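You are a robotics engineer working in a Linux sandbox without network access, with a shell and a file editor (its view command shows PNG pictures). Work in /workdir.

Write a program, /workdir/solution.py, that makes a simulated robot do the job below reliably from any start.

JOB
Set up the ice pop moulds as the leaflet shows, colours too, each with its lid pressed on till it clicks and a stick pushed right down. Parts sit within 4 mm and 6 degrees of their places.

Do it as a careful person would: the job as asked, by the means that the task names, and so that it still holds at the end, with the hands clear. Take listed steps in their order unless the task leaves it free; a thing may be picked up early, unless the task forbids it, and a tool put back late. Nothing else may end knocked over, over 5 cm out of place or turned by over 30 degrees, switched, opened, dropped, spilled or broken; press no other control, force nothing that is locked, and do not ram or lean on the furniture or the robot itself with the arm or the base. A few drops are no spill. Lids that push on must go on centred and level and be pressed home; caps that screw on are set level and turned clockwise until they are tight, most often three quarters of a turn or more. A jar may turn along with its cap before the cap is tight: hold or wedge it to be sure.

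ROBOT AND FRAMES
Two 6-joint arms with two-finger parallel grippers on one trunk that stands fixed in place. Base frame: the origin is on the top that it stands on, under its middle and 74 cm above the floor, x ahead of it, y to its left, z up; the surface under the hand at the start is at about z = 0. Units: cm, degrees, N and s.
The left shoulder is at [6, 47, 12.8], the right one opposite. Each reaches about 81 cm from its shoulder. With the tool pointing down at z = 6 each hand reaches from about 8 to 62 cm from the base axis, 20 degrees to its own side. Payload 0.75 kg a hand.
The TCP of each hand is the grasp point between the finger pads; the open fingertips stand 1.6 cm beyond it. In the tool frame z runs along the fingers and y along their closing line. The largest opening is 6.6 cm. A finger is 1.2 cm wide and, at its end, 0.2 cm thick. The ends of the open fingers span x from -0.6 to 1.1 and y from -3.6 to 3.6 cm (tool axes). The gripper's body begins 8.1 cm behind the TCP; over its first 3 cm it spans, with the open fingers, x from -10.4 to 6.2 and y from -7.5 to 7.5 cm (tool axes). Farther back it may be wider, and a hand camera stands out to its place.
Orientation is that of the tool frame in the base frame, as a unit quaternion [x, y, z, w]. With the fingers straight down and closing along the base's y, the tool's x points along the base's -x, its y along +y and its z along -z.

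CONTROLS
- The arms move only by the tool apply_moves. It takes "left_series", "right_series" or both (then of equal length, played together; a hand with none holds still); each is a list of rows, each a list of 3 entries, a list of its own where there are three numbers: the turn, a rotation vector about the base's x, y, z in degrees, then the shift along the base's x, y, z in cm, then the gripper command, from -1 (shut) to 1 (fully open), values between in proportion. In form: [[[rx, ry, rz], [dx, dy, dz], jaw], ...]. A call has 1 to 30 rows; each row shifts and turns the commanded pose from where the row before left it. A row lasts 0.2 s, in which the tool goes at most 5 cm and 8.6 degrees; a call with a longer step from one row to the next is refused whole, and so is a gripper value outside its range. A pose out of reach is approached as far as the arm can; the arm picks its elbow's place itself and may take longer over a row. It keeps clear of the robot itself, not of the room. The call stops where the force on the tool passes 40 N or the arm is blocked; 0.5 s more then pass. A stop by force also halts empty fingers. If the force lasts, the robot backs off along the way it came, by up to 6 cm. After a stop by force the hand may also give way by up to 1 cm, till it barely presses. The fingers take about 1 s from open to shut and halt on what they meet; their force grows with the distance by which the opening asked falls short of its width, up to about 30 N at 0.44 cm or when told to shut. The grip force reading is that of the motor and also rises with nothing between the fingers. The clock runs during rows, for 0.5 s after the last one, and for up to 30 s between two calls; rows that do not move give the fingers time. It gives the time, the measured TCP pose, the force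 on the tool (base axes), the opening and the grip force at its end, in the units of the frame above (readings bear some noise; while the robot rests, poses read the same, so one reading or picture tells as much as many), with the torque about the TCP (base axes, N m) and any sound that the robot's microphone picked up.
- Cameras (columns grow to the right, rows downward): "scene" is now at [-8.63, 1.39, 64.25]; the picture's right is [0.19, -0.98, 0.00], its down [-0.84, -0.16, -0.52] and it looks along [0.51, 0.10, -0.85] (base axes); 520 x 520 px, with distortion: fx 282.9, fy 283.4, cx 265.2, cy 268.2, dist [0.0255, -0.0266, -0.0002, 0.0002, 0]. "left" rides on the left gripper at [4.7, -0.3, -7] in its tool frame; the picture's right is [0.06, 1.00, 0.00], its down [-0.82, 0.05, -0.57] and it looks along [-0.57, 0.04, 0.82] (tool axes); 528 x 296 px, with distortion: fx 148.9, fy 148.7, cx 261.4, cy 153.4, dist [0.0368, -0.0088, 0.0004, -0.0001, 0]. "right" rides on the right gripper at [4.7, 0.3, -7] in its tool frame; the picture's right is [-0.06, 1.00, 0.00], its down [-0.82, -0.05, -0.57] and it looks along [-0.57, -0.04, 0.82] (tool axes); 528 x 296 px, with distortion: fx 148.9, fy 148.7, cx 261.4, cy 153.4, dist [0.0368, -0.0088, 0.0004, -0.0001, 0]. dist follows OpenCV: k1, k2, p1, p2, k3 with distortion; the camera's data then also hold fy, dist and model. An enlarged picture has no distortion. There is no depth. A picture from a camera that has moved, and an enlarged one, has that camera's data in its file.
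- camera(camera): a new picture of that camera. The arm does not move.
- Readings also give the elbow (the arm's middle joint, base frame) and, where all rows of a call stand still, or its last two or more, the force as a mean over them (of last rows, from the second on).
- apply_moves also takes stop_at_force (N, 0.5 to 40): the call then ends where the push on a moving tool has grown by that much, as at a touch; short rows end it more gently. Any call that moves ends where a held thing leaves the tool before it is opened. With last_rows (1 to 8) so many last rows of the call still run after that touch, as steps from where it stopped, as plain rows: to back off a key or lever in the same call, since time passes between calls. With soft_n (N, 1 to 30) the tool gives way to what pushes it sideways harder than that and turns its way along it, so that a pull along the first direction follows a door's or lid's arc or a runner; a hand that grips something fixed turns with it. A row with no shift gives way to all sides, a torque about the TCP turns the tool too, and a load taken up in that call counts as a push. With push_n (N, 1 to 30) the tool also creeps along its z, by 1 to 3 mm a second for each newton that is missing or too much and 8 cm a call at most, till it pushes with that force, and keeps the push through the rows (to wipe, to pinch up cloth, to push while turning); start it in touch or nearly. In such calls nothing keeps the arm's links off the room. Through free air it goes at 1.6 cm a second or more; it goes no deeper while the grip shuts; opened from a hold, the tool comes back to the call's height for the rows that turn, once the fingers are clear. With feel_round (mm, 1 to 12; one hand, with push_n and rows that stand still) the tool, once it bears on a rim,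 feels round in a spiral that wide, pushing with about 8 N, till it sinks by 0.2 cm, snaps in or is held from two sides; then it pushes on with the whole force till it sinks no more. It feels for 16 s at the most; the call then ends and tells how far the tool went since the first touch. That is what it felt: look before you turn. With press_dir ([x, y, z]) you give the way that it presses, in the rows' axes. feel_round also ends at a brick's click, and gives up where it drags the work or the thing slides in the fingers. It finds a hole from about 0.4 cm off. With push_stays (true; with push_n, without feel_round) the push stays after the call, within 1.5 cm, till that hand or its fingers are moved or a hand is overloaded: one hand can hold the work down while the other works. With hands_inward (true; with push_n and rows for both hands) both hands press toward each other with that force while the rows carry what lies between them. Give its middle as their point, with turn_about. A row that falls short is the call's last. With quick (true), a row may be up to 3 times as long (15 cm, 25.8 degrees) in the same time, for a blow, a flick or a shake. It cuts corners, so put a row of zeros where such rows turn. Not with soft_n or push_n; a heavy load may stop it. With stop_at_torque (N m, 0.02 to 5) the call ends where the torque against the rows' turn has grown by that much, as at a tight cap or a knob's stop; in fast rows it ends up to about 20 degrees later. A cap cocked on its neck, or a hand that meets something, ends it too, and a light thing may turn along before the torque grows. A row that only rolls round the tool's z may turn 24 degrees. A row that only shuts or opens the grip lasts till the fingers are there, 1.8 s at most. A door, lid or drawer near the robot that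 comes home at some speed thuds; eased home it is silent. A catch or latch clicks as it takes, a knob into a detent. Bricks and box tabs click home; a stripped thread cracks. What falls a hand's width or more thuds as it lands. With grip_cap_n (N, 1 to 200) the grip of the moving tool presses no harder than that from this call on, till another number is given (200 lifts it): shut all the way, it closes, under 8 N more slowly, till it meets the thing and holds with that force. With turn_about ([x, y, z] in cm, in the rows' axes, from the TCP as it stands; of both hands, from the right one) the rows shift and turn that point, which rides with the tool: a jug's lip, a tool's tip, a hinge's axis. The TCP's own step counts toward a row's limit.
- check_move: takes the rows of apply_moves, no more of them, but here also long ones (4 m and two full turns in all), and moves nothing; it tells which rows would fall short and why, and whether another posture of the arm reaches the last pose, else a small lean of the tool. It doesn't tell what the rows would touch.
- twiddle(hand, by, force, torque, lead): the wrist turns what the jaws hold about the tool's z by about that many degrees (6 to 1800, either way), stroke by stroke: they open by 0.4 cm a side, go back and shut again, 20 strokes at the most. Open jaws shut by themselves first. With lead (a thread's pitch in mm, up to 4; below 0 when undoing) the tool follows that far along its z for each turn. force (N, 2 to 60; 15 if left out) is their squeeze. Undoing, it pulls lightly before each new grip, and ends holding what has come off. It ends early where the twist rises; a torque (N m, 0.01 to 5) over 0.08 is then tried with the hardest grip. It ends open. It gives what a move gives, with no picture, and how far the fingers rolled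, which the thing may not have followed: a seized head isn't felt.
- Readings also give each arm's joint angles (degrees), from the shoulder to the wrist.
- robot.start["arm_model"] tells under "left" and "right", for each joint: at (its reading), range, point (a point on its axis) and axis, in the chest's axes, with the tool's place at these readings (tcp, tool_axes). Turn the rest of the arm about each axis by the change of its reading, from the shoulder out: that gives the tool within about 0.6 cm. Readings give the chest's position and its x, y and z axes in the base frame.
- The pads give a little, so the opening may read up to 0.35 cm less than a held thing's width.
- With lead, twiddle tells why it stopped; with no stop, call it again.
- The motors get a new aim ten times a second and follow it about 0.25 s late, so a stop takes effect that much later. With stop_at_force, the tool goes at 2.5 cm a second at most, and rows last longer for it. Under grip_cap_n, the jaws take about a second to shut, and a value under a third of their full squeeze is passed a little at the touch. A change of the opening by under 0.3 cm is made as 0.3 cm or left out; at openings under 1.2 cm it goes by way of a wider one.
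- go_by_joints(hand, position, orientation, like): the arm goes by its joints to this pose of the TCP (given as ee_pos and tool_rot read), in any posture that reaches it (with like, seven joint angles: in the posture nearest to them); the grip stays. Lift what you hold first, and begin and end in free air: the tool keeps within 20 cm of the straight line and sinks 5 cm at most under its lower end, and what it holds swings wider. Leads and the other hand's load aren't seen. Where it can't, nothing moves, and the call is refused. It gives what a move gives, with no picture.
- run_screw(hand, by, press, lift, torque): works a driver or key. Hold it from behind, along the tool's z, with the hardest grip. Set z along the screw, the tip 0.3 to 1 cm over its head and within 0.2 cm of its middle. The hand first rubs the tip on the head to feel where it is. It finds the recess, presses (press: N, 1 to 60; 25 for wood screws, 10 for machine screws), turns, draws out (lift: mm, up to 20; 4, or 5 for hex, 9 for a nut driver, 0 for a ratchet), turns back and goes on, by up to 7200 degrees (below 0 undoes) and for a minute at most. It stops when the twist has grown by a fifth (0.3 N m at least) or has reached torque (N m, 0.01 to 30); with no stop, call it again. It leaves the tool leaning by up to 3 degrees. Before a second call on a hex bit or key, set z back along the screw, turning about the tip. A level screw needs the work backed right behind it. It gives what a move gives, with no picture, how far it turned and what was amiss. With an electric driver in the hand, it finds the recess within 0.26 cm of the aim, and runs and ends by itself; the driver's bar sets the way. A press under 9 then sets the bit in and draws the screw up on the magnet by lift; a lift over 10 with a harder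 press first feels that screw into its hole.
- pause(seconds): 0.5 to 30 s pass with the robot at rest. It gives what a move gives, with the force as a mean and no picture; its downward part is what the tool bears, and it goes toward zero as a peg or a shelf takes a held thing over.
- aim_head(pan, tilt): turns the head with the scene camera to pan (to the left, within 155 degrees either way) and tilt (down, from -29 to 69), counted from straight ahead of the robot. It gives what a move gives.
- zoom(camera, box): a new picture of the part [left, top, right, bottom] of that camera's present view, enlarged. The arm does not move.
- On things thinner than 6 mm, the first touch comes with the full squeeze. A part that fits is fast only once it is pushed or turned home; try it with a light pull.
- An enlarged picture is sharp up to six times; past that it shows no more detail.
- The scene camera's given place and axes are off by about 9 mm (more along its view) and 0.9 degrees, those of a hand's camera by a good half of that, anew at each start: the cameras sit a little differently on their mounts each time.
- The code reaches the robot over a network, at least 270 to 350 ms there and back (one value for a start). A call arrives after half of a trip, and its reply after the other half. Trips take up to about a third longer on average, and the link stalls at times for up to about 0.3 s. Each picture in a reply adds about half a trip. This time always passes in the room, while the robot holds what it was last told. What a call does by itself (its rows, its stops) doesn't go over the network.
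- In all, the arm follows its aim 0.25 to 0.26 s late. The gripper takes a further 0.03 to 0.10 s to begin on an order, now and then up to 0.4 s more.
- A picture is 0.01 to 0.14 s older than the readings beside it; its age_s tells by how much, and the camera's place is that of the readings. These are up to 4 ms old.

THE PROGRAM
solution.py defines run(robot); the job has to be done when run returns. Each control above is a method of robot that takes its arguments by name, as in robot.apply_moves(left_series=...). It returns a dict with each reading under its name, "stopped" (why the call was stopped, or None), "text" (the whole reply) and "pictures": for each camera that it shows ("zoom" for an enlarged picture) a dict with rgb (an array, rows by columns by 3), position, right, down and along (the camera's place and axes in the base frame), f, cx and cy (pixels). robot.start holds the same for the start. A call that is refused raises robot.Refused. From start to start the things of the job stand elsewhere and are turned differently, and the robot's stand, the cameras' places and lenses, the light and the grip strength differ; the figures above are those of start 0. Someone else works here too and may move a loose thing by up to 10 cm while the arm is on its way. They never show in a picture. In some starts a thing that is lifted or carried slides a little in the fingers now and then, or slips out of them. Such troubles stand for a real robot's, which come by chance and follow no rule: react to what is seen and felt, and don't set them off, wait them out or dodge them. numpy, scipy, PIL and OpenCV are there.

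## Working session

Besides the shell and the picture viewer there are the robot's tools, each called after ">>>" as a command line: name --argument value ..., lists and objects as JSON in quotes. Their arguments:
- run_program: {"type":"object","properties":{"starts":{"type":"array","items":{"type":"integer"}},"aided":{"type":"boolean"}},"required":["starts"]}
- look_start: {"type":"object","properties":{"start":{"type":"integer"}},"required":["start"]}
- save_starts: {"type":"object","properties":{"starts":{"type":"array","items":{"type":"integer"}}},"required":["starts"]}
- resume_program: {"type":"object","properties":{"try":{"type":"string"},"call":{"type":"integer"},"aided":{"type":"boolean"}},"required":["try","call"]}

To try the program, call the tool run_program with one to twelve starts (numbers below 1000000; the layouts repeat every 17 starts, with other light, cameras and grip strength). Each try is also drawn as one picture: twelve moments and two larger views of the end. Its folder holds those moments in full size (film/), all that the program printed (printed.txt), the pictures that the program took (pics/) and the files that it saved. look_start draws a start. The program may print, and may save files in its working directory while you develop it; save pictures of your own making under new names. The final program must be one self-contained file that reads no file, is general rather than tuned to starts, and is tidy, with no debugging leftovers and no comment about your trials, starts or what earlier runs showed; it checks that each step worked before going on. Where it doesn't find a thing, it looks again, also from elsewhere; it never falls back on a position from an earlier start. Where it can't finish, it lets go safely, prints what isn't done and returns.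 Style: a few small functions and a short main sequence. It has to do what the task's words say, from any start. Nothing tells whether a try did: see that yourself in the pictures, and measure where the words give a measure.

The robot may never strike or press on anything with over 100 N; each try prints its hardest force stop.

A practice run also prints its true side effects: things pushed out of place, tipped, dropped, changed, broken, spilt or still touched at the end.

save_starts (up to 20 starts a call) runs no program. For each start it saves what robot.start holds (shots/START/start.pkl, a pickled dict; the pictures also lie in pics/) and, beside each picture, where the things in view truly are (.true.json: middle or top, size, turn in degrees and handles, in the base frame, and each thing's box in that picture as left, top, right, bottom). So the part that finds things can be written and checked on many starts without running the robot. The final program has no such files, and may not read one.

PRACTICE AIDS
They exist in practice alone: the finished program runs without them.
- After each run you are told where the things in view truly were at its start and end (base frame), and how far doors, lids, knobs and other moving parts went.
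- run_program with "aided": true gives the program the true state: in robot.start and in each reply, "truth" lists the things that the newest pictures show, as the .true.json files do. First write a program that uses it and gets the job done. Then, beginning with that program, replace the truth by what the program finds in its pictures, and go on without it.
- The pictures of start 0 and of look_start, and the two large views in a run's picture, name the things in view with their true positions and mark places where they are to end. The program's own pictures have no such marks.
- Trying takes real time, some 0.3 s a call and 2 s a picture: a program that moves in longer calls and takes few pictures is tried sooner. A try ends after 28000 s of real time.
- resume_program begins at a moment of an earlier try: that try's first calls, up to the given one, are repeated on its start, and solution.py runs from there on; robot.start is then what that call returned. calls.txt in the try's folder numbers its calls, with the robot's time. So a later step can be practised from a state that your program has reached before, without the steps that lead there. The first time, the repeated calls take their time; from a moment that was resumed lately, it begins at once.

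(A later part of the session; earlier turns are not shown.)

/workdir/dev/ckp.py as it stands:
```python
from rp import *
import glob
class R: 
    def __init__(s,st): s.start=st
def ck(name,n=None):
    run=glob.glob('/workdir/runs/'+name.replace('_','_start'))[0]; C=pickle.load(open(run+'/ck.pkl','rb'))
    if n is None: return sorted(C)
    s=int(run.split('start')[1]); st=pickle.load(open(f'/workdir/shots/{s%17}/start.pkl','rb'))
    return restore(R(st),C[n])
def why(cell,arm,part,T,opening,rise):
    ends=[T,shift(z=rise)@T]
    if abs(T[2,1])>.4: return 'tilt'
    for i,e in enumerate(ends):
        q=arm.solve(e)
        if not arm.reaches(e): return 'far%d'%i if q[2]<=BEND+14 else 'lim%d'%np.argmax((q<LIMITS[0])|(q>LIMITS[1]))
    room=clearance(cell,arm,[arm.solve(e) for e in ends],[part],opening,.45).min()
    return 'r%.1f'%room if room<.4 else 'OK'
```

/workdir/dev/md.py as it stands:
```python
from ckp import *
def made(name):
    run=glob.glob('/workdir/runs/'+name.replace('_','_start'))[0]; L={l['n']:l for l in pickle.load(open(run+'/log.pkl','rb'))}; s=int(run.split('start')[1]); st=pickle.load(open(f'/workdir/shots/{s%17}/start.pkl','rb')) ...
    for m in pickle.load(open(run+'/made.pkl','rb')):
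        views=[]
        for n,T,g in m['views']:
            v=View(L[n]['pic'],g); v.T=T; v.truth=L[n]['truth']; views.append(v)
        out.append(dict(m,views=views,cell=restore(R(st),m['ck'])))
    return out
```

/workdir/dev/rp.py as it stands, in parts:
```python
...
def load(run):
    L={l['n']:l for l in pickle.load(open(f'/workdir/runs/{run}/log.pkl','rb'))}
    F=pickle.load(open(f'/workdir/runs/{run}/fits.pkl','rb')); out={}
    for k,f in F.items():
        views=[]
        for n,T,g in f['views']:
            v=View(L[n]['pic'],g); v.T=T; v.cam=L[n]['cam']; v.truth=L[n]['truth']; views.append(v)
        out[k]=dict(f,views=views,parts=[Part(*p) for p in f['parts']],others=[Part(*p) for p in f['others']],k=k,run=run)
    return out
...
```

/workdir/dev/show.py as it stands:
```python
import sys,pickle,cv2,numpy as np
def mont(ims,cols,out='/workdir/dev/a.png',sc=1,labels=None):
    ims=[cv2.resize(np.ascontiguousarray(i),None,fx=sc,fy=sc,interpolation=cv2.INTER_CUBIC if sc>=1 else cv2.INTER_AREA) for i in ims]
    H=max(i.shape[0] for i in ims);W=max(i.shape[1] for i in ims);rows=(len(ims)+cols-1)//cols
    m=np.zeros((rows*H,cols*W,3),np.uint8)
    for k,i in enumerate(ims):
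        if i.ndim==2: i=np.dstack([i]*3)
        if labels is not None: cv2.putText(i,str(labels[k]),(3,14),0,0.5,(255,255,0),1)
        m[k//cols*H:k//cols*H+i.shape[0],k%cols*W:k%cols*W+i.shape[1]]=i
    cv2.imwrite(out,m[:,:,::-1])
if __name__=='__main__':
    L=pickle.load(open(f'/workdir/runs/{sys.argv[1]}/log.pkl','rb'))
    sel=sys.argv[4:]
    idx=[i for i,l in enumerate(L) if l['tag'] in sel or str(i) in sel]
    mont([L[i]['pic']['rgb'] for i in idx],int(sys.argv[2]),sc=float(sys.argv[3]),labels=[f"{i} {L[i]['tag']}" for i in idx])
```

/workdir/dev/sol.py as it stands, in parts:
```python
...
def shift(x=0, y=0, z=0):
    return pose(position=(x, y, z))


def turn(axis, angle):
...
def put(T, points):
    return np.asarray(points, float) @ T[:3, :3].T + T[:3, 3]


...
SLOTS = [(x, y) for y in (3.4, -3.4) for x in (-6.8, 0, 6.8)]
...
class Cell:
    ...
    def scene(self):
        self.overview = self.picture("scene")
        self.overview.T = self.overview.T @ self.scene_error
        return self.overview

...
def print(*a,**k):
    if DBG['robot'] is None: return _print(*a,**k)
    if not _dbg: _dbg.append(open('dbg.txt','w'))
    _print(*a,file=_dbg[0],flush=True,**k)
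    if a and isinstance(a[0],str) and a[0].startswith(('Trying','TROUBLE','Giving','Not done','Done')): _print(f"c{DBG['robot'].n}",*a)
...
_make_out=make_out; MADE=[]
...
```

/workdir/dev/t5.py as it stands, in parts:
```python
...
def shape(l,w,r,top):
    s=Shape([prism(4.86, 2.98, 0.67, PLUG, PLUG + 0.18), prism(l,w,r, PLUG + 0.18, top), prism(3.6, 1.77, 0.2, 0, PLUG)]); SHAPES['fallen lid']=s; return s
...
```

>>> run_program --starts '[242,244,247,303,306,307,308,309]' --aided true

```text
start 242: the program ran to its end; ended at 1149 s after 628 calls; force stops 0; side effects: none; picture: runs/025_start242/film.png
truly, at the start (base frame, cm): ice pop mould stand middle [22.7, 5.3, 3.1], turned 174.0 degrees; mould holder middle [50.1, 6.3, 1.2], turned 63.0 degrees; pink ice pop mould middle [20.6, 47.5, 3.6], turned 133.0 degrees; yellow ice pop mould middle [24.0, 17.9, 3.6], turned 26.0 degrees; green ice pop mould middle [13.0, 25.9, 3.6], turned 128.0 degrees; green ice pop mould middle [27.7, 40.6, 3.6], turned 77.0 degrees; pink ice pop mould middle [27.1, 49.8, 3.6], turned -178.0 degrees; yellow ice pop mould middle [37.4, 26.6, 3.6], turned 53.0 degrees; ice pop stick middle [52.3, -18.3, 6.3], turned -103.0 degrees; ice pop stick middle [51.8, -21.6, 6.3], turned -103.0 degrees; ice pop stick middle [51.1, -25.0, 6.3], turned -103.0 degrees; ice pop stick middle [50.1, -28.2, 6.3], turned -103.0 degrees; ice pop stick middle [49.6, -31.6, 6.3], turned -103.0 degrees; ice pop stick middle [48.9, -34.9, 6.3], turned -103.0 degrees; mould lid middle [17.9, -13.8, 1.1], turned -35.0 degrees; mould lid middle [21.2, -24.2, 1.1], turned -87.0 degrees
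truly, at the end (base frame, cm): ice pop mould stand middle [22.7, 5.3, 3.1], turned 174.0 degrees; mould holder middle [22.7, 5.3, 6.2], turned 174.0 degrees; pink ice pop mould middle [22.3, 1.9, 4.4], turned -6.0 degrees; yellow ice pop mould middle [23.0, 8.7, 4.4], turned 173.0 degrees; green ice pop mould middle [29.7, 7.9, 4.4], turned 174.0 degrees; green ice pop mould middle [15.5, 2.7, 4.4], turned 173.0 degrees; pink ice pop mould middle [16.4, 9.4, 4.4], turned -5.0 degrees; yellow ice pop mould middle [29.2, 1.1, 4.4], turned 174.0 degrees; ice pop stick middle [23.0, 8.7, 6.9], turned -7.0 degrees; ice pop stick middle [16.4, 9.5, 6.9], turned -4.0 degrees; ice pop stick middle [15.5, 2.6, 6.9], turned 173.0 degrees; ice pop stick middle [22.2, 1.9, 6.9], turned 174.0 degrees; mould lid middle [29.7, 7.9, 8.5], turned -7.0 degrees; mould lid middle [15.5, 2.7, 8.5], turned -7.0 degrees; mould lid middle [29.2, 1.1, 8.5], turned -6.0 degrees; mould lid middle [23.0, 8.7, 8.5], turned -7.0 degrees
c628 Done: six moulds stand in the holder with lids and sticks.

start 244: the program ran to its end; ended at 1534 s after 821 calls; force stops 0; side effects: none; picture: runs/025_start244/film.png
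truly, at the start (base frame, cm): ice pop mould stand middle [29.9, 18.8, 3.1], turned -131.0 degrees; mould holder middle [57.4, 9.2, 1.2], turned -10.0 degrees; pink ice pop mould middle [18.1, 65.8, 3.6], turned 25.0 degrees; yellow ice pop mould middle [23.8, 42.0, 3.6], turned 97.0 degrees; green ice pop mould middle [30.6, 43.8, 3.6], turned 126.0 degrees; green ice pop mould middle [37.7, 44.3, 3.6], turned -162.0 degrees; pink ice pop mould middle [31.9, 50.4, 3.6], turned -83.0 degrees; yellow ice pop mould middle [39.6, 37.6, 3.6], turned -10.0 degrees; ice pop stick middle [51.8, -4.5, 6.3], turned -96.0 degrees; ice pop stick middle [51.7, -7.9, 6.3], turned -96.0 degrees; ice pop stick middle [51.3, -11.2, 6.3], turned -96.0 degrees; ice pop stick middle [50.7, -14.6, 6.3], turned -96.0 degrees; ice pop stick middle [50.6, -18.0, 6.3], turned -96.0 degrees; ice pop stick middle [50.2, -21.4, 6.3], turned -96.0 degrees; mould lid middle [14.7, -5.5, 1.1], turned -108.0 degrees; mould lid middle [20.8, -9.5, 1.1], turned -116.0 degrees
truly, at the end (base frame, cm): ice pop mould stand middle [29.9, 18.8, 3.1], turned -131.0 degrees; mould holder middle [29.9, 18.9, 6.2], turned -131.0 degrees; pink ice pop mould middle [27.3, 21.1, 4.4], turned -131.0 degrees; yellow ice pop mould middle [22.7, 16.0, 4.4], turned 50.0 degrees; green ice pop mould middle [31.6, 26.2, 4.4], turned 49.0 degrees; green ice pop mould middle [28.0, 11.5, 4.4], turned -131.0 degrees; pink ice pop mould middle [36.8, 21.8, 4.4], turned -132.0 degrees; yellow ice pop mould middle [32.4, 16.6, 4.4], turned -131.0 degrees; ice pop stick middle [28.0, 11.5, 6.9], turned -130.0 degrees; ice pop stick middle [22.7, 16.0, 6.9], turned -130.0 degrees; ice pop stick middle [32.4, 16.7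, 6.9], turned -132.0 degrees; ice pop stick middle [27.2, 21.1, 6.9], turned -131.0 degrees; ice pop stick middle [36.7, 21.8, 6.9], turned 48.0 degrees; ice pop stick middle [31.6, 26.2, 6.9], turned -131.0 degrees; mould lid middle [31.6, 26.2, 8.5], turned -131.0 degrees; mould lid middle [27.3, 21.1, 8.5], turned -131.0 degrees
c127 Trying again: the blue holder has slipped out of the fingers.
c584 Trying again: the wood stick has slipped out of the fingers.
c821 Done: six moulds stand in the holder with lids and sticks.

start 247: the program ran to its end; ended at 1443 s after 736 calls; force stops 0; side effects: none; picture: runs/025_start247/film.png
truly, at the start (base frame, cm): ice pop mould stand middle [22.7, 9.8, 3.1], turned -151.0 degrees; mould holder middle [56.9, 9.4, 1.2], turned -19.0 degrees; pink ice pop mould middle [26.1, 60.4, 3.6], turned 91.0 degrees; yellow ice pop mould middle [15.4, 27.8, 3.6], turned -100.0 degrees; green ice pop mould middle [23.7, 31.0, 3.6], turned -74.0 degrees; green ice pop mould middle [34.9, 28.0, 3.6], turned 129.0 degrees; pink ice pop mould middle [27.0, 42.7, 3.6], turned -62.0 degrees; yellow ice pop mould middle [42.9, 36.4, 3.6], turned -78.0 degrees; ice pop stick middle [55.4, -5.9, 6.3], turned -82.0 degrees; ice pop stick middle [56.1, -9.2, 6.3], turned -82.0 degrees; ice pop stick middle [56.6, -12.6, 6.3], turned -82.0 degrees; ice pop stick middle [56.9, -16.0, 6.3], turned -82.0 degrees; ice pop stick middle [57.6, -19.3, 6.3], turned -82.0 degrees; ice pop stick middle [58.1, -22.7, 6.3], turned -82.0 degrees; mould lid middle [14.2, -8.7, 1.1], turned -72.0 degrees; mould lid middle [28.9, -20.9, 1.1], turned -103.0 degrees
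truly, at the end (base frame, cm): ice pop mould stand middle [22.7, 9.8, 3.1], turned -151.0 degrees; mould holder middle [22.8, 9.9, 6.2], turned -151.0 degrees; pink ice pop mould middle [30.3, 10.3, 4.4], turned 31.0 degrees; yellow ice pop mould middle [15.1, 9.5, 4.4], turned -152.0 degrees; green ice pop mould middle [26.9, 16.2, 4.4], turned 29.0 degrees; green ice pop mould middle [18.5, 3.5, 4.4], turned -151.0 degrees; pink ice pop mould middle [21.0, 12.7, 4.4], turned -151.0 degrees; yellow ice pop mould middle [24.5, 7.0, 4.4], turned -151.0 degrees; ice pop stick middle [18.6, 3.5, 6.9], turned 29.0 degrees; ice pop stick middle [24.6, 7.0, 6.9], turned 29.0 degrees; ice pop stick middle [15.2, 9.6, 6.9], turned 29.0 degrees; ice pop stick middle [21.0, 12.7, 6.9], turned -150.0 degrees; mould lid middle [26.9, 16.2, 8.5], turned -151.0 degrees; mould lid middle [24.5, 7.0, 8.5], turned -151.0 degrees; mould lid middle [18.5, 3.5, 8.5], turned 29.0 degrees; mould lid middle [30.3, 10.3, 8.5], turned 32.0 degrees
c95 Trying again: the green mould has slipped out of the fingers.
c736 Done: six moulds stand in the holder with lids and sticks.

start 303: the program ran to its end; ended at 1137 s after 628 calls; force stops 0; side effects: none; picture: runs/025_start303/film.png
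truly, at the start (base frame, cm): ice pop mould stand middle [25.6, 2.5, 3.1], turned -52.0 degrees; mould holder middle [55.5, -1.3, 1.2], turned 10.0 degrees; pink ice pop mould middle [21.4, 35.0, 3.6], turned 107.0 degrees; yellow ice pop mould middle [25.6, 24.3, 3.6], turned -50.0 degrees; green ice pop mould middle [27.8, 32.5, 3.6], turned -96.0 degrees; green ice pop mould middle [41.6, 36.3, 3.6], turned -88.0 degrees; pink ice pop mould middle [36.5, 46.5, 3.6], turned -136.0 degrees; yellow ice pop mould middle [31.7, 22.7, 3.6], turned -92.0 degrees; ice pop stick middle [47.8, -18.4, 6.3], turned -108.0 degrees; ice pop stick middle [47.0, -21.7, 6.3], turned -108.0 degrees; ice pop stick middle [46.0, -25.0, 6.3], turned -108.0 degrees; ice pop stick middle [44.7, -28.2, 6.3], turned -108.0 degrees; ice pop stick middle [43.9, -31.5, 6.3], turned -108.0 degrees; ice pop stick middle [42.9, -34.7, 6.3], turned -108.0 degrees; mould lid middle [28.0, -17.6, 1.1], turned 102.0 degrees; mould lid middle [21.7, -27.0, 1.1], turned -55.0 degrees
truly, at the end (base frame, cm): ice pop mould stand middle [25.6, 2.5, 3.1], turned -52.0 degrees; mould holder middle [25.6, 2.5, 6.2], turned 128.0 degrees; pink ice pop mould middle [22.9, 0.3, 4.4], turned -52.0 degrees; yellow ice pop mould middle [28.2, 4.7, 4.4], turned -52.0 degrees; green ice pop mould middle [32.4, -0.7, 4.4], turned 127.0 degrees; green ice pop mould middle [18.7, 5.9, 4.4], turned -52.0 degrees; pink ice pop mould middle [24.0, 10.0, 4.4], turned 128.0 degrees; yellow ice pop mould middle [27.0, -5.0, 4.4], turned 128.0 degrees; ice pop stick middle [27.1, -5.0, 6.9], turned 127.0 degrees; ice pop stick middle [22.9, 0.3, 6.9], turned 127.0 degrees; ice pop stick middle [32.4, -0.7, 6.9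], turned -51.0 degrees; ice pop stick middle [18.7, 6.0, 6.9], turned -52.0 degrees; ice pop stick middle [28.2, 4.7, 6.9], turned -51.0 degrees; ice pop stick middle [23.9, 10.1, 6.9], turned -53.0 degrees; mould lid middle [32.4, -0.7, 8.5], turned 127.0 degrees; mould lid middle [22.9, 0.3, 8.5], turned 128.0 degrees
c266 Trying again: the fingers did not get hold of the white lid.
c628 Done: six moulds stand in the holder with lids and sticks.

start 306: the program ran to its end; ended at 1116 s after 621 calls; force stops 0; side effects: none; picture: runs/025_start306/film.png
truly, at the start (base frame, cm): ice pop mould stand middle [25.3, 9.3, 3.1], turned -88.0 degrees; mould holder middle [44.2, 13.5, 1.2], turned -98.0 degrees; pink ice pop mould middle [26.5, 52.2, 3.6], turned -77.0 degrees; yellow ice pop mould middle [10.5, 16.1, 3.6], turned 154.0 degrees; green ice pop mould middle [13.6, 24.5, 3.6], turned 94.0 degrees; green ice pop mould middle [20.3, 39.3, 3.6], turned -44.0 degrees; pink ice pop mould middle [46.8, 34.3, 3.6], turned 71.0 degrees; yellow ice pop mould middle [24.6, 26.2, 3.6], turned 37.0 degrees; ice pop stick middle [39.1, -15.6, 6.3], turned -67.0 degrees; ice pop stick middle [40.7, -18.6, 6.3], turned -67.0 degrees; ice pop stick middle [42.0, -21.7, 6.3], turned -67.0 degrees; ice pop stick middle [43.1, -25.0, 6.3], turned -67.0 degrees; ice pop stick middle [44.7, -28.0, 6.3], turned -67.0 degrees; ice pop stick middle [46.0, -31.1, 6.3], turned -67.0 degrees; mould lid middle [17.6, -9.1, 1.1], turned 109.0 degrees; mould lid middle [12.7, -17.8, 1.1], turned -112.0 degrees
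truly, at the end (base frame, cm): ice pop mould stand middle [25.3, 9.3, 3.1], turned -88.0 degrees; mould holder middle [25.2, 9.3, 6.2], turned 92.0 degrees; pink ice pop mould middle [21.8, 9.2, 4.4], turned -87.0 degrees; yellow ice pop mould middle [28.7, 9.5, 4.4], turned 92.0 degrees; green ice pop mould middle [28.9, 2.5, 4.4], turned -88.0 degrees; green ice pop mould middle [21.5, 16.0, 4.4], turned 92.0 degrees; pink ice pop mould middle [28.2, 16.3, 4.4], turned -88.0 degrees; yellow ice pop mould middle [22.1, 2.3, 4.4], turned -89.0 degrees; ice pop stick middle [22.1, 2.2, 6.9], turned -89.0 degrees; ice pop stick middle [28.9, 2.5, 6.9], turned -87.0 degrees; ice pop stick middle [21.9, 9.1, 6.9], turned -87.0 degrees; ice pop stick middle [28.8, 9.5, 6.9], turned -86.0 degrees; ice pop stick middle [28.2, 16.3, 6.9], turned 92.0 degrees; mould lid middle [28.2, 16.3, 8.5], turned -88.0 degrees; mould lid middle [21.8, 9.2, 8.5], turned -87.0 degrees; mould lid middle [22.1, 2.3, 8.5], turned 91.0 degrees
c621 Done: six moulds stand in the holder with lids and sticks.

start 307: the program ran to its end; ended at 1170 s after 662 calls; force stops 0; side effects: none; picture: runs/025_start307/film.png
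truly, at the start (base frame, cm): ice pop mould stand middle [28.8, 9.2, 3.1], turned 78.0 degrees; mould holder middle [49.9, 0.1, 1.2], turned -89.0 degrees; pink ice pop mould middle [23.1, 36.5, 3.6], turned -106.0 degrees; yellow ice pop mould middle [22.6, 26.2, 3.6], turned -103.0 degrees; green ice pop mould middle [30.2, 36.5, 3.6], turned 157.0 degrees; green ice pop mould middle [43.3, 40.7, 3.6], turned -17.0 degrees; pink ice pop mould middle [22.2, 50.0, 3.6], turned 172.0 degrees; yellow ice pop mould middle [40.6, 30.0, 3.6], turned -1.0 degrees; ice pop stick middle [49.6, -17.5, 6.3], turned -84.0 degrees; ice pop stick middle [50.2, -20.9, 6.3], turned -84.0 degrees; ice pop stick middle [50.6, -24.3, 6.3], turned -84.0 degrees; ice pop stick middle [50.7, -27.7, 6.3], turned -84.0 degrees; ice pop stick middle [51.3, -31.0, 6.3], turned -84.0 degrees; ice pop stick middle [51.6, -34.4, 6.3], turned -84.0 degrees; mould lid middle [26.4, -9.2, 1.1], turned -85.0 degrees; mould lid middle [18.0, -18.4, 1.1], turned -118.0 degrees
truly, at the end (base frame, cm): ice pop mould stand middle [28.7, 9.4, 3.1], turned 78.0 degrees; mould holder middle [28.7, 9.5, 6.2], turned -102.0 degrees; pink ice pop mould middle [33.5, 15.5, 4.4], turned -102.0 degrees; yellow ice pop mould middle [32.2, 8.7, 4.4], turned -102.0 degrees; green ice pop mould middle [26.8, 16.8, 4.4], turned 78.0 degrees; green ice pop mould middle [30.7, 2.0, 4.4], turned -102.0 degrees; pink ice pop mould middle [25.4, 10.2, 4.4], turned -101.0 degrees; yellow ice pop mould middle [24.0, 3.5, 4.4], turned 78.0 degrees; ice pop stick middle [23.9, 3.5, 6.9], turned -102.0 degrees; ice pop stick middle [30.7, 1.9, 6.9], turned -103.0 degrees; ice pop stick middle [25.4, 10.1, 6.9],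 turned -102.0 degrees; ice pop stick middle [32.1, 8.6, 6.9], turned -103.0 degrees; ice pop stick middle [26.8, 16.7, 6.9], turned -102.0 degrees; ice pop stick middle [33.6, 15.5, 6.9], turned -102.0 degrees; mould lid middle [33.5, 15.5, 8.5], turned -102.0 degrees; mould lid middle [30.7, 2.0, 8.5], turned -103.0 degrees
c315 Trying again: the fingers did not get hold of the white lid.
c662 Done: six moulds stand in the holder with lids and sticks.

start 308: the program ran to its end; ended at 1089 s after 613 calls; force stops 0; side effects: none; picture: runs/025_start308/film.png
truly, at the start (base frame, cm): ice pop mould stand middle [16.1, 11.8, 3.1], turned 89.0 degrees; mould holder middle [53.9, -2.5, 1.2], turned -180.0 degrees; pink ice pop mould middle [23.9, 29.4, 3.6], turned 79.0 degrees; yellow ice pop mould middle [28.2, 15.8, 3.6], turned -91.0 degrees; green ice pop mould middle [42.9, 28.0, 3.6], turned 32.0 degrees; green ice pop mould middle [29.8, 33.1, 3.6], turned -20.0 degrees; pink ice pop mould middle [31.2, 43.4, 3.6], turned -57.0 degrees; yellow ice pop mould middle [39.3, 11.9, 3.6], turned -115.0 degrees; ice pop stick middle [45.3, -18.1, 6.3], turned -59.0 degrees; ice pop stick middle [47.2, -20.9, 6.3], turned -59.0 degrees; ice pop stick middle [48.9, -23.9, 6.3], turned -59.0 degrees; ice pop stick middle [50.5, -26.9, 6.3], turned -59.0 degrees; ice pop stick middle [52.4, -29.7, 6.3], turned -59.0 degrees; ice pop stick middle [54.1, -32.7, 6.3], turned -59.0 degrees; mould lid middle [21.5, -6.3, 1.1], turned 115.0 degrees; mould lid middle [26.4, -22.8, 1.1], turned 70.0 degrees
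truly, at the end (base frame, cm): ice pop mould stand middle [16.1, 11.8, 3.1], turned 89.0 degrees; mould holder middle [16.0, 11.7, 6.2], turned -91.0 degrees; pink ice pop mould middle [12.6, 11.8, 4.4], turned 88.0 degrees; yellow ice pop mould middle [12.4, 4.9, 4.4], turned 89.0 degrees; green ice pop mould middle [19.3, 4.9, 4.4], turned 89.0 degrees; green ice pop mould middle [12.8, 18.7, 4.4], turned -91.0 degrees; pink ice pop mould middle [19.5, 18.6, 4.4], turned -91.0 degrees; yellow ice pop mould middle [19.4, 11.7, 4.4], turned 88.0 degrees; ice pop stick middle [12.4, 4.8, 6.9], turned -92.0 degrees; ice pop stick middle [12.8, 18.7, 6.9], turned 88.0 degrees; ice pop stick middle [19.4, 4.9, 6.9], turned -91.0 degrees; ice pop stick middle [12.7, 11.8, 6.9], turned -92.0 degrees; ice pop stick middle [19.5, 18.5, 6.9], turned -91.0 degrees; ice pop stick middle [19.3, 11.6, 6.9], turned -91.0 degrees; mould lid middle [12.8, 18.7, 8.5], turned 89.0 degrees; mould lid middle [19.3, 4.9, 8.5], turned 89.0 degrees
c613 Done: six moulds stand in the holder with lids and sticks.

start 309: the program ran to its end; ended at 1053 s after 617 calls; force stops 0; side effects: none; picture: runs/025_start309/film.png
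truly, at the start (base frame, cm): ice pop mould stand middle [21.3, 5.0, 3.1], turned -90.0 degrees; mould holder middle [40.7, 3.8, 1.2], turned -104.0 degrees; pink ice pop mould middle [19.5, 37.7, 3.6], turned -80.0 degrees; yellow ice pop mould middle [6.3, 23.2, 3.6], turned 95.0 degrees; green ice pop mould middle [22.4, 28.9, 3.6], turned -99.0 degrees; green ice pop mould middle [27.7, 35.9, 3.6], turned 55.0 degrees; pink ice pop mould middle [29.5, 47.0, 3.6], turned -9.0 degrees; yellow ice pop mould middle [32.4, 22.7, 3.6], turned 117.0 degrees; ice pop stick middle [37.3, -16.5, 6.3], turned -100.0 degrees; ice pop stick middle [36.9, -19.9, 6.3], turned -100.0 degrees; ice pop stick middle [36.3, -23.2, 6.3], turned -100.0 degrees; ice pop stick middle [35.4, -26.5, 6.3], turned -100.0 degrees; ice pop stick middle [35.1, -29.9, 6.3], turned -100.0 degrees; ice pop stick middle [34.5, -33.3, 6.3], turned -100.0 degrees; mould lid middle [9.3, -10.7, 1.1], turned -121.0 degrees; mould lid middle [10.9, -21.1, 1.1], turned -100.0 degrees
truly, at the end (base frame, cm): ice pop mould stand middle [21.3, 5.0, 3.1], turned -90.0 degrees; mould holder middle [21.4, 5.0, 6.2], turned -90.0 degrees; pink ice pop mould middle [18.0, 5.1, 4.4], turned 90.0 degrees; yellow ice pop mould middle [17.9, -1.9, 4.4], turned 90.0 degrees; green ice pop mould middle [24.8, -1.7, 4.4], turned -90.0 degrees; green ice pop mould middle [17.9, 11.8, 4.4], turned 90.0 degrees; pink ice pop mould middle [24.8, 11.9, 4.4], turned -90.0 degrees; yellow ice pop mould middle [24.8, 5.0, 4.4], turned 89.0 degrees; ice pop stick middle [17.9, -1.9, 6.9], turned -91.0 degrees; ice pop stick middle [24.9, -1.7, 6.9], turned -89.0 degrees; ice pop stick middle [18.1, 5.0, 6.9], turned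 -90.0 degrees; ice pop stick middle [24.8, 5.0, 6.9], turned -90.0 degrees; ice pop stick middle [24.8, 12.0, 6.9], turned -90.0 degrees; mould lid middle [24.8, 11.9, 8.5], turned -90.0 degrees; mould lid middle [18.0, 5.1, 8.5], turned -90.0 degrees; mould lid middle [24.8, -1.7, 8.5], turned -89.0 degrees
c617 Done: six moulds stand in the holder with lids and sticks.
```

```bash
cd /workdir/dev; cat > fin.py <<'E'
from rp import *
import glob
def check(run):
    L=pickle.load(open(run+'/log.pkl','rb')); tr=[l for l in L if l['cam']=='scene' and l['box'] is None][-1]['truth']
    if not tr: return 'no truth'
    T=lambda t: shift(*t['centre'])@turn('z',t['yaw']); g=lambda k:[t for t in tr if k in t['name']]
    half=lambda a:(a+90)%180-90
    st=g('stand')[0]; out=[]
    def errs(items,places,z):
        e=[]
        for t in items:
            x=put(inv(T(st)),t['centre']); p=min(places,key=lambda p:norm(x[:2]-p)); e.append([norm(x[:2]-p),t['centre'][2]-z,abs(half(t['yaw']-st['yaw'])),t.get('tilt') or 0])
        return f"{len(e)} {np.abs(e).max(0).round(2).tolist()}" if e else '0'
    return ' | '.join([errs(g('holder'),[(0,0)],6.2),errs([t for t in tr if t['name'].endswith('pop mould')],SLOTS,4.4),errs(g('lid'),SLOTS,8.5),errs(g('pop stick'),SLOTS,6.9)])
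for run in sorted(glob.glob(f'/workdir/runs/{sys.argv[1]}_*')): print(run[-8:],check(run))
E
python3 fin.py 025
```

```text
start242 1 [0.0, 0.0, 0.0, 0.0] | 6 [0.14, 0.0, 1.0, 0.0] | 3 [0.14, 0.0, 1.0, 0.0] | 5 [0.15, 0.0, 2.0, 2.0]
start244 1 [0.1, 0.0, 0.0, 0.0] | 6 [0.2, 0.0, 1.0, 0.0] | 2 [0.2, 0.0, 0.0, 0.0] | 6 [0.25, 0.0, 1.0, 3.0]
start247 1 [0.14, 0.0, 0.0, 0.0] | 6 [0.23, 0.0, 2.0, 0.0] | 3 [0.23, 0.0, 0.0, 0.0] | 5 [0.31, 0.0, 1.0, 3.0]
start303 1 [0.0, 0.0, 0.0, 0.0] | 6 [0.14, 0.0, 1.0, 0.0] | 2 [0.11, 0.0, 1.0, 0.0] | 6 [0.24, 0.0, 1.0, 2.0]
start306 1 [0.1, 0.0, 0.0, 0.0] | 6 [0.27, 0.0, 1.0, 0.0] | 2 [0.27, 0.0, 1.0, 0.0] | 6 [0.27, 0.0, 2.0, 2.0]
start307 1 [0.1, 0.0, 0.0, 0.0] | 6 [0.17, 0.0, 1.0, 0.0] | 2 [0.17, 0.0, 1.0, 0.0] | 6 [0.22, 0.0, 1.0, 2.0]
start308 1 [0.14, 0.0, 0.0, 0.0] | 6 [0.24, 0.0, 1.0, 0.0] | 2 [0.09, 0.0, 0.0, 0.0] | 6 [0.32, 0.0, 1.0, 2.0]
start309 1 [0.1, 0.0, 0.0, 0.0] | 6 [0.14, 0.0, 1.0, 0.0] | 4 [0.14, 0.0, 1.0, 0.0] | 4 [0.22, 0.0, 1.0, 2.0]
```

View /workdir/runs/025_start244/film.png

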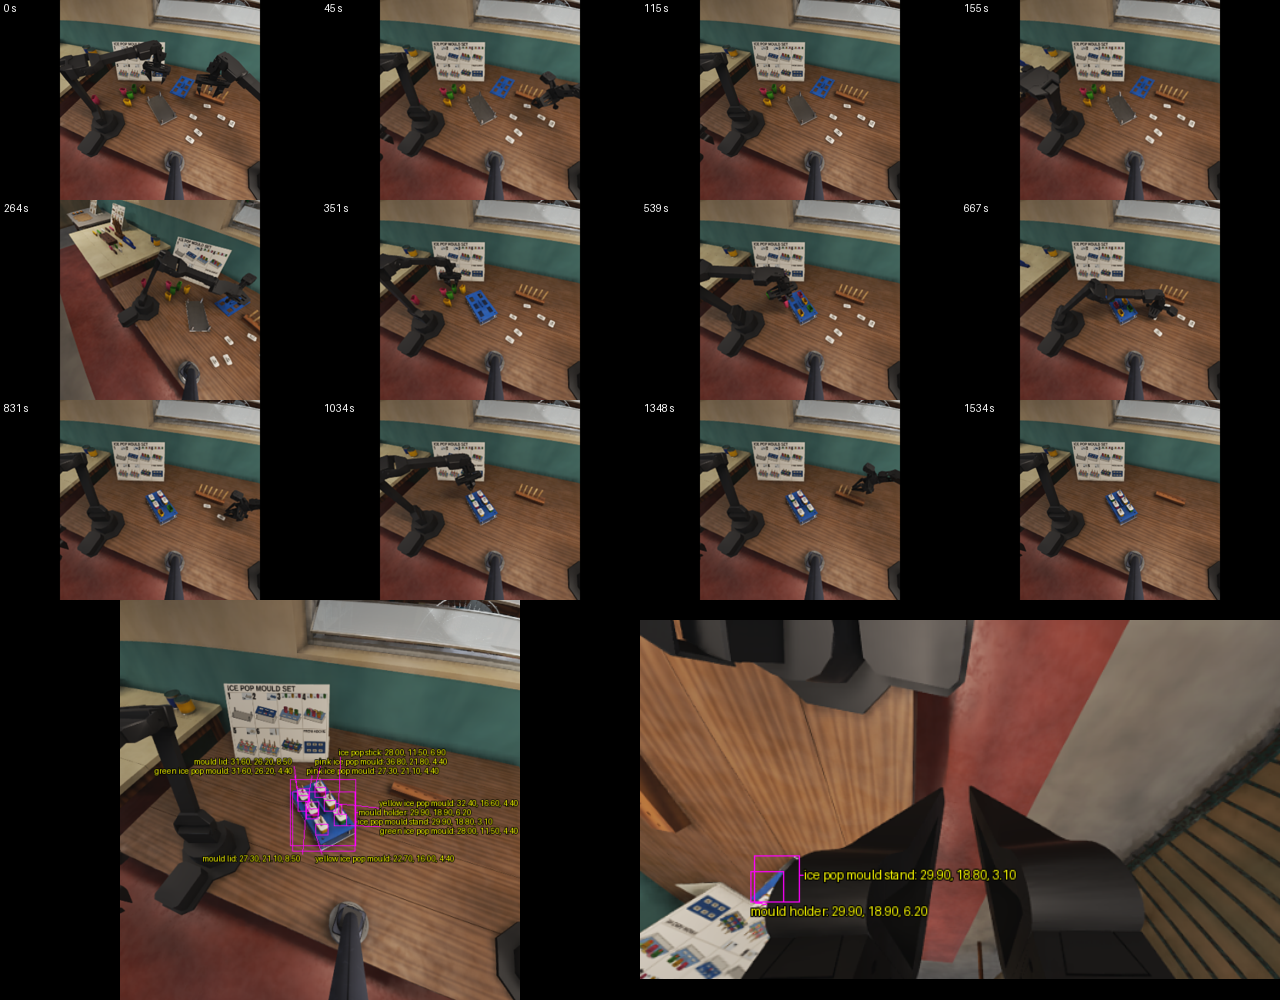

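```bash
cd /workdir/dev; cat > t7.py <<'E'
from rp import *
L=pickle.load(open('/workdir/runs/025_start306/log.pkl','rb'))
z=[l for l in L if l['tag']=='survey' and l['box']]
a=cv2.resize(z[1]['pic']['rgb'],None,fx=2,fy=2,interpolation=cv2.INTER_CUBIC)[:,:,::-1]
b=cv2.imread('/workdir/start0/pics/000_scene.png'); print(b.shape); b=cv2.resize(b,(1040,1040),interpolation=cv2.INTER_CUBIC)
cv2.imwrite('a.png',np.hstack([a,b])[100:900])
E
python3 t7.py; python3 - <<'E'
import json,glob
for s in range(17):
    t=json.load(open(glob.glob(f'/workdir/shots/{s}/pics/*scene.true.json')[0])); t=t if isinstance(t,list) else t.get('things',t)
    print(s,[(x['yaw']) for x in t if 'stand' in x['name']],end='; ')
print([x for x in t if 'stand' in x['name']])
E
```

```text
(520, 520, 3)
0 [-88.0]; 1 [78.0]; 2 [89.0]; 3 [-90.0]; 4 [174.0]; 5 [-91.0]; 6 [-131.0]; 7 [-62.0]; 8 [-127.0]; 9 [-151.0]; 10 [44.0]; 11 [-155.0]; 12 [-67.0]; 13 [-90.0]; 14 [-52.0]; 15 [-174.0]; 16 [-6.0]; [{'name': 'ice pop mould stand', 'centre': [23.3, -2.7, 3.1], 'size': [24.0, 13.0, 6.1], 'yaw': -6.0, 'tilt': 0, 'foot_top_z': [0.0, 6.1], 'box': [195, 250, 258, 345]}]
```

View /workdir/dev/a.png

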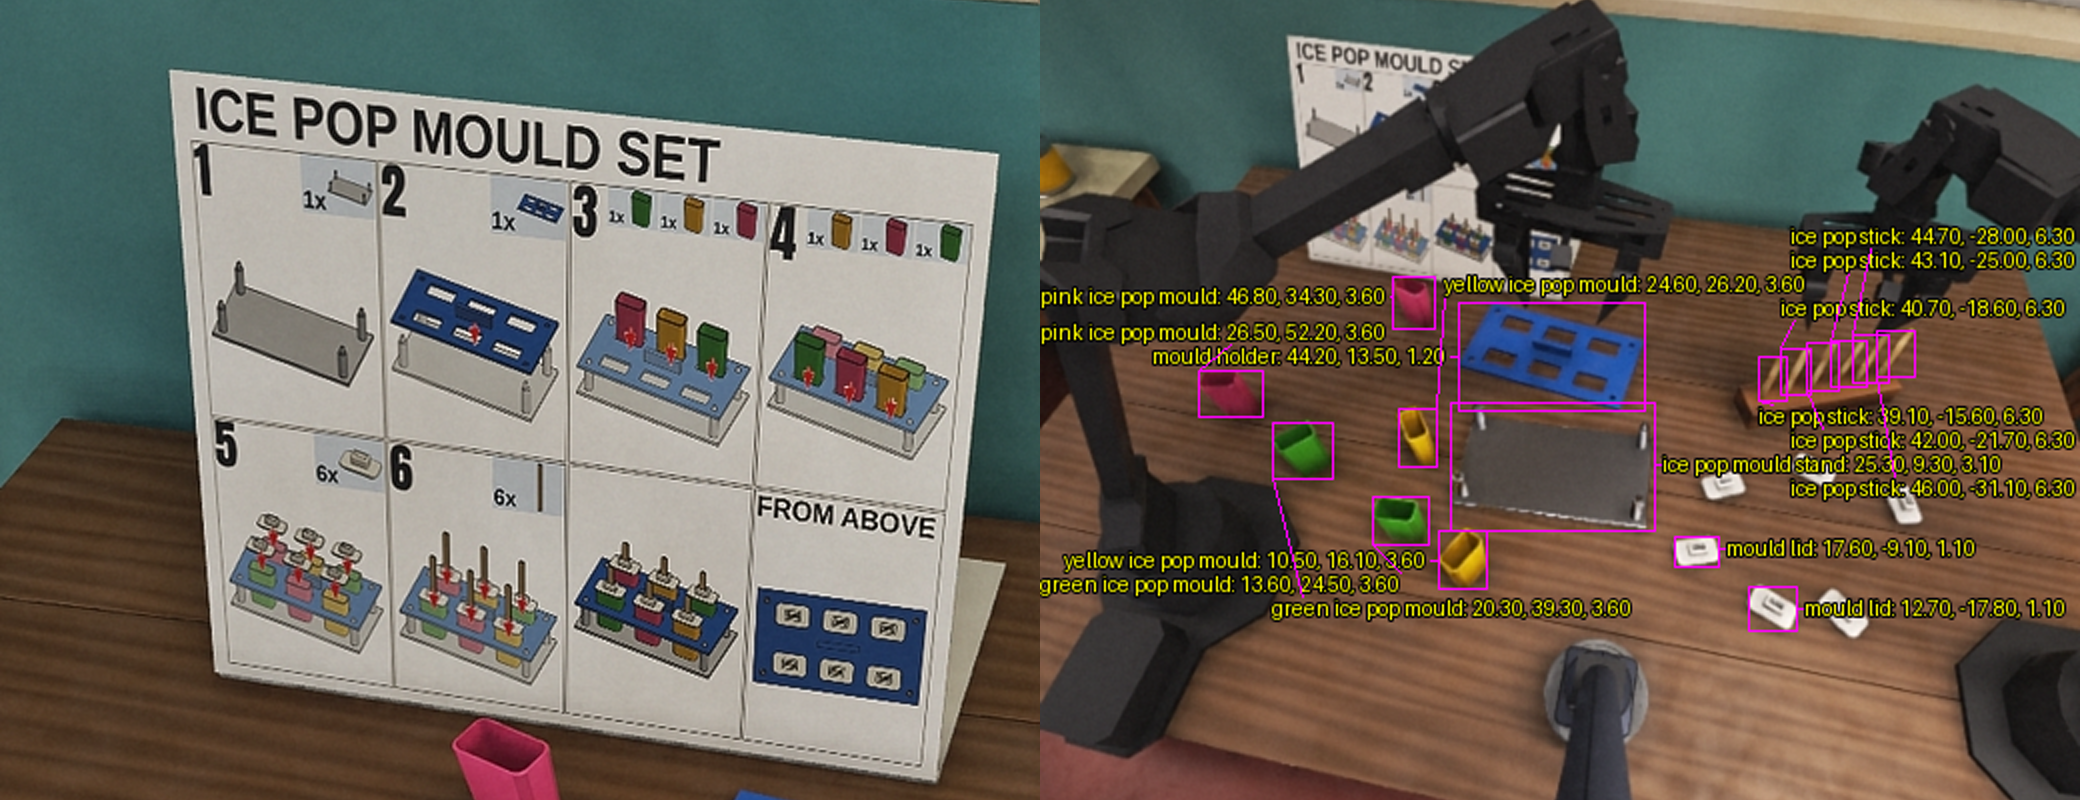

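```bash
cd /workdir/runs; for s in 244 247; do echo == $s; grep -A42 "Trying" 025_start$s/dbg.txt | grep -v "still there\|down \|over \|press \|side \|stock\|group\|standx\|lidx" | cut -c1-160 | head -52; done; grep -c FAILED 025_*/dbg.txt; grep -h "FAILED" 025_*/dbg.txt | cut -c1-60
```

```text
== 244
Trying again: the blue holder has slipped out of the fingers.
   made out blue holder 0 0.24 [53.39  8.86  0.45] [ 0.67 -0.73 -0.13] 0
   MADE 2 c 160 None cpu 7.5
   TRUTH mould holder [58.3, 8.3, 1.2] -10.0 0
   made out blue holder 498 0.98 [58.33  8.32  1.16] [ 0. -0.  1.] 0
   MADE 3 c 168 (array([58.33,  8.32,  1.2 ]), array([0., 0., 1.]), 170, False, 0) cpu 6.9
   TRUTH mould holder [58.3, 8.3, 1.2] -10.0 0
CARRY blue holder c 174 t 280.3
plan blue holder left 1.0 0.8 1.0 steel stand
   fit#5 c176 holderx1 ok 0.99 n 281 tries 1 [-0.12  0.06 -0.01 -0.01  0.11 -0.12]
   fit#6 c178 holderx1 ok 0.99 n 280 tries 1 [ 0.02 -0.01  0.02 -0.01  0.07 -0.01]
   width 0.73 [ 0.7 -0.9  2.2] [ 0.31 -0.01  0.13 -0.06  0.53 -0.22]
   fit#7 c187 holderx1 ok 0.97 n 188 tries 1 [-0.13  0.04  0.03  0.38 -0.42  0.25]
   fit#8 c189 holderx1 ok 0.97 n 187 tries 1 [-0.01  0.04  0.01  0.31  0.02  0.21]
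   !! c 191 stopped in row 5 (left hand): the force on the tool changed by as much as was asked; the commanded pose now li None
   !! c 192 stopped in row 3 (left hand): it sank and bears again, or is held from two sides; the commanded pose is now th None
   home [-0.25  0.12  0.03 -0.04  0.74 -0.5 ]
   fit#9 c197 holderx1 ok 0.99 n 286 tries 1 [-0.08  0.12  0.02  0.16  0.12 -0.02]
   inspect True [-0.08  0.12  0.02  0.16  0.12 -0.02]
CARRY green mould c 197 t 339.8
--
Trying again: the wood stick has slipped out of the fingers.
   made out wood stick 540 0.98 [ 15.17 -12.16   0.42] [ 0.36 -0.93 -0.  ] 0
   MADE 4 c 603 (array([ 15.17, -12.16,   0.42]), array([-0.36,  0.93,  0.  ]), -159, True, 0) cpu 12.1
   TRUTH ice pop stick [15.3, -12.3, 0.1] -159.0 90
CARRY wood stick c 603 t 1109.2
plan wood stick left 0 0.2 0.0 white lid
   clasp 1.0 1.0345789748900103e-05 [ 50.3    8.95  85.58  35.67  51.52 -50.31] [  48.38    5.09   85.49   35.7    55.63 -145.61]
   fit#133 c605 stickx1 ok 1.00 n 199 tries 1 [ 0.   -0.02 -0.23 -0.84 -0.33 -0.03]
   fit#134 c607 stickx1 ok 1.00 n 217 tries 1 [-0.04  0.01 -0.02  0.01 -0.01  0.01]
   !! c 610 stopped in row 3 (right hand): the force on the tool changed by as much as was asked; the commanded pose now l None
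   width 0.88 [-0.5 -1.1  2.1] [ 0.09  0.15  0.06 -0.49  0.31  0.17]
   fit#135 c615 stickx1 ok 0.84 n 164 tries 1 [ 0.06  0.    0.05  0.02 -0.71 -0.04]
   fit#136 c618 stickx1 ok 0.95 n 138 tries 1 [ 0.2  -0.03 -0.18  0.27 -0.74 -0.62]
   fit#137 c620 stickx1 ok 0.96 n 174 tries 1 [-0.01 -0.01  0.01 -0.06 -0.11  0.13]
   width 0.08 [ 1.9 -2.  -0.5] [ 0.14  0.09 -0.1  -0.08  0.62  0.17]
   fit#141 c637 stickx1 ok 0.94 n 251 tries 1 [ 0.1   0.05 -0.23  0.18 -0.37 -0.58]
   fit#145 c640 stickx1 ok 0.96 n 231 tries 1 [ 0.01  0.05 -0.05  0.16 -0.01 -0.56]
   home [-0.03  0.14  0.01  0.27  0.06 -0.2 ]
   fit#147 c652 stickx1 ok 0.98 n 36 tries 1 [ 0.01  0.01 -0.15  0.21 -0.17 -0.4 ]
== 247
Trying again: the green mould has slipped out of the fingers.
   made out green mould 512 0.88 [30.68 28.06  1.05] [-0.72  0.7   0.04] 0
   MADE 1 c 126 (array([30.68, 28.06,  1.05]), array([-0.72,  0.7 ,  0.04]), 46, True, 0) cpu 7.6
   TRUTH green ice pop mould [30.3, 27.9, 1.2] -134.0 88
   made out green mould 398 0.89 [16.66 32.83  0.91] [-0.92  0.4   0.03] 0
   MADE 2 c 132 (array([16.66, 32.83,  0.91]), array([-0.92,  0.4 ,  0.03]), -114, True, 0) cpu 7.2
   TRUTH green ice pop mould [16.2, 32.7, 1.2] -113.0 88
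CARRY green mould c 132 t 241.1
plan green mould right 0 2.6 0.0 blue holder
   clasp 4.17 0.4086100520828252 [ 51.08   8.15  89.86  34.96  48.77 123.56] [  50.77    7.54   84.62   32.42   54.84 -139.98]
   fit#10 c134 mouldx1 ok 0.92 n 284 tries 1 [ 0.04 -0.02  0.18 -1.29 -0.95  0.05]
   fit#11 c136 mouldx1 ok 0.95 n 301 tries 1 [-0.01  0.02 -0.01  0.48 -0.31 -0.05]
   width 4.15 [ 0.6 -0.7  4.1] [ 0.12 -0.07  0.14  0.04 -0.03  0.26]
   fit#12 c142 mouldx1 ok 0.96 n 282 tries 1 [ 0.02 -0.    0.08 -0.87  0.75 -0.08]
   fit#13 c145 mouldx1 ok 0.92 n 168 tries 1 [-0.41 -0.04  0.14  1.92  2.08  1.18]
   fit#14 c147 mouldx1 ok 0.85 n 197 tries 1 [-0.04  0.02  0.02  0.35  0.86  0.78]
   width 2.48 [ 0.1 -1.3  0. ] [ 0.01  0.07  0.17 -0.   -0.24 -0.06]
   fit#15 c157 mouldx1 ok 0.96 n 226 tries 1 [-0.11 -0.05 -0.06 -3.32  3.48  0.39]
025_start242/dbg.txt:0
025_start244/dbg.txt:0
025_start247/dbg.txt:4
025_start303/dbg.txt:1
025_start306/dbg.txt:0
025_start307/dbg.txt:1
025_start308/dbg.txt:2
025_start309/dbg.txt:0
   fit#148 c577 lidx1 FAILED 0.00 n 5 tries 11 [-0.  0. -0. 
   fit#156 c589 lidx1 FAILED 0.00 n 15 tries 11 [ 0. -0.  0.
   fit#164 c602 lidx1 FAILED 0.00 n 20 tries 11 [-0.  0. -0.
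   fit#172 c615 lidx1 FAILED 0.00 n 13 tries 11 [-0. -0.  0.
   fit#58 c266 lidx1 FAILED 0.16 n 31 tries 11 [0. 0. 0. 0. 
   fit#145 c513 lidx1 FAILED 0.00 n 17 tries 11 [ 0.  0.  0.
   fit#158 c512 lidx1 FAILED 0.61 n 81 tries 11 [-0. -0.  0.
   fit#190 c586 lidx1 FAILED 0.62 n 87 tries 11 [ 0.  0.  0.
```

```bash
cd /workdir/dev; cat > t8.py <<'E'
from md import *
m=made('025_244')[1]; print(m['point'],m['radius'])
for r in (m['radius'],m['radius']+5.5):
    p=sol._make_out(m['cell'],m['views'],m['kind'],m['colour'],m['point'],r)
a=cv2.imread('/workdir/runs/025_start244/m02.jpg'); b=cv2.imread('/workdir/runs/025_start244/m03.jpg'); w=max(a.shape[1],b.shape[1])
cv2.imwrite('a.png',np.vstack([np.pad(i,((0,0),(0,w-i.shape[1]),(0,0))) for i in (a,b)]))
E
python3 t8.py
```

```text
[56.1   8.35  1.5 ] 4.44125789478341
   made out blue holder 0 0.24 [53.39  8.86  0.45] [ 0.67 -0.73 -0.13] 0
   made out blue holder 0 0.21 [54.99  8.19 -1.31] [ 0.58 -0.71 -0.4 ] 0
```

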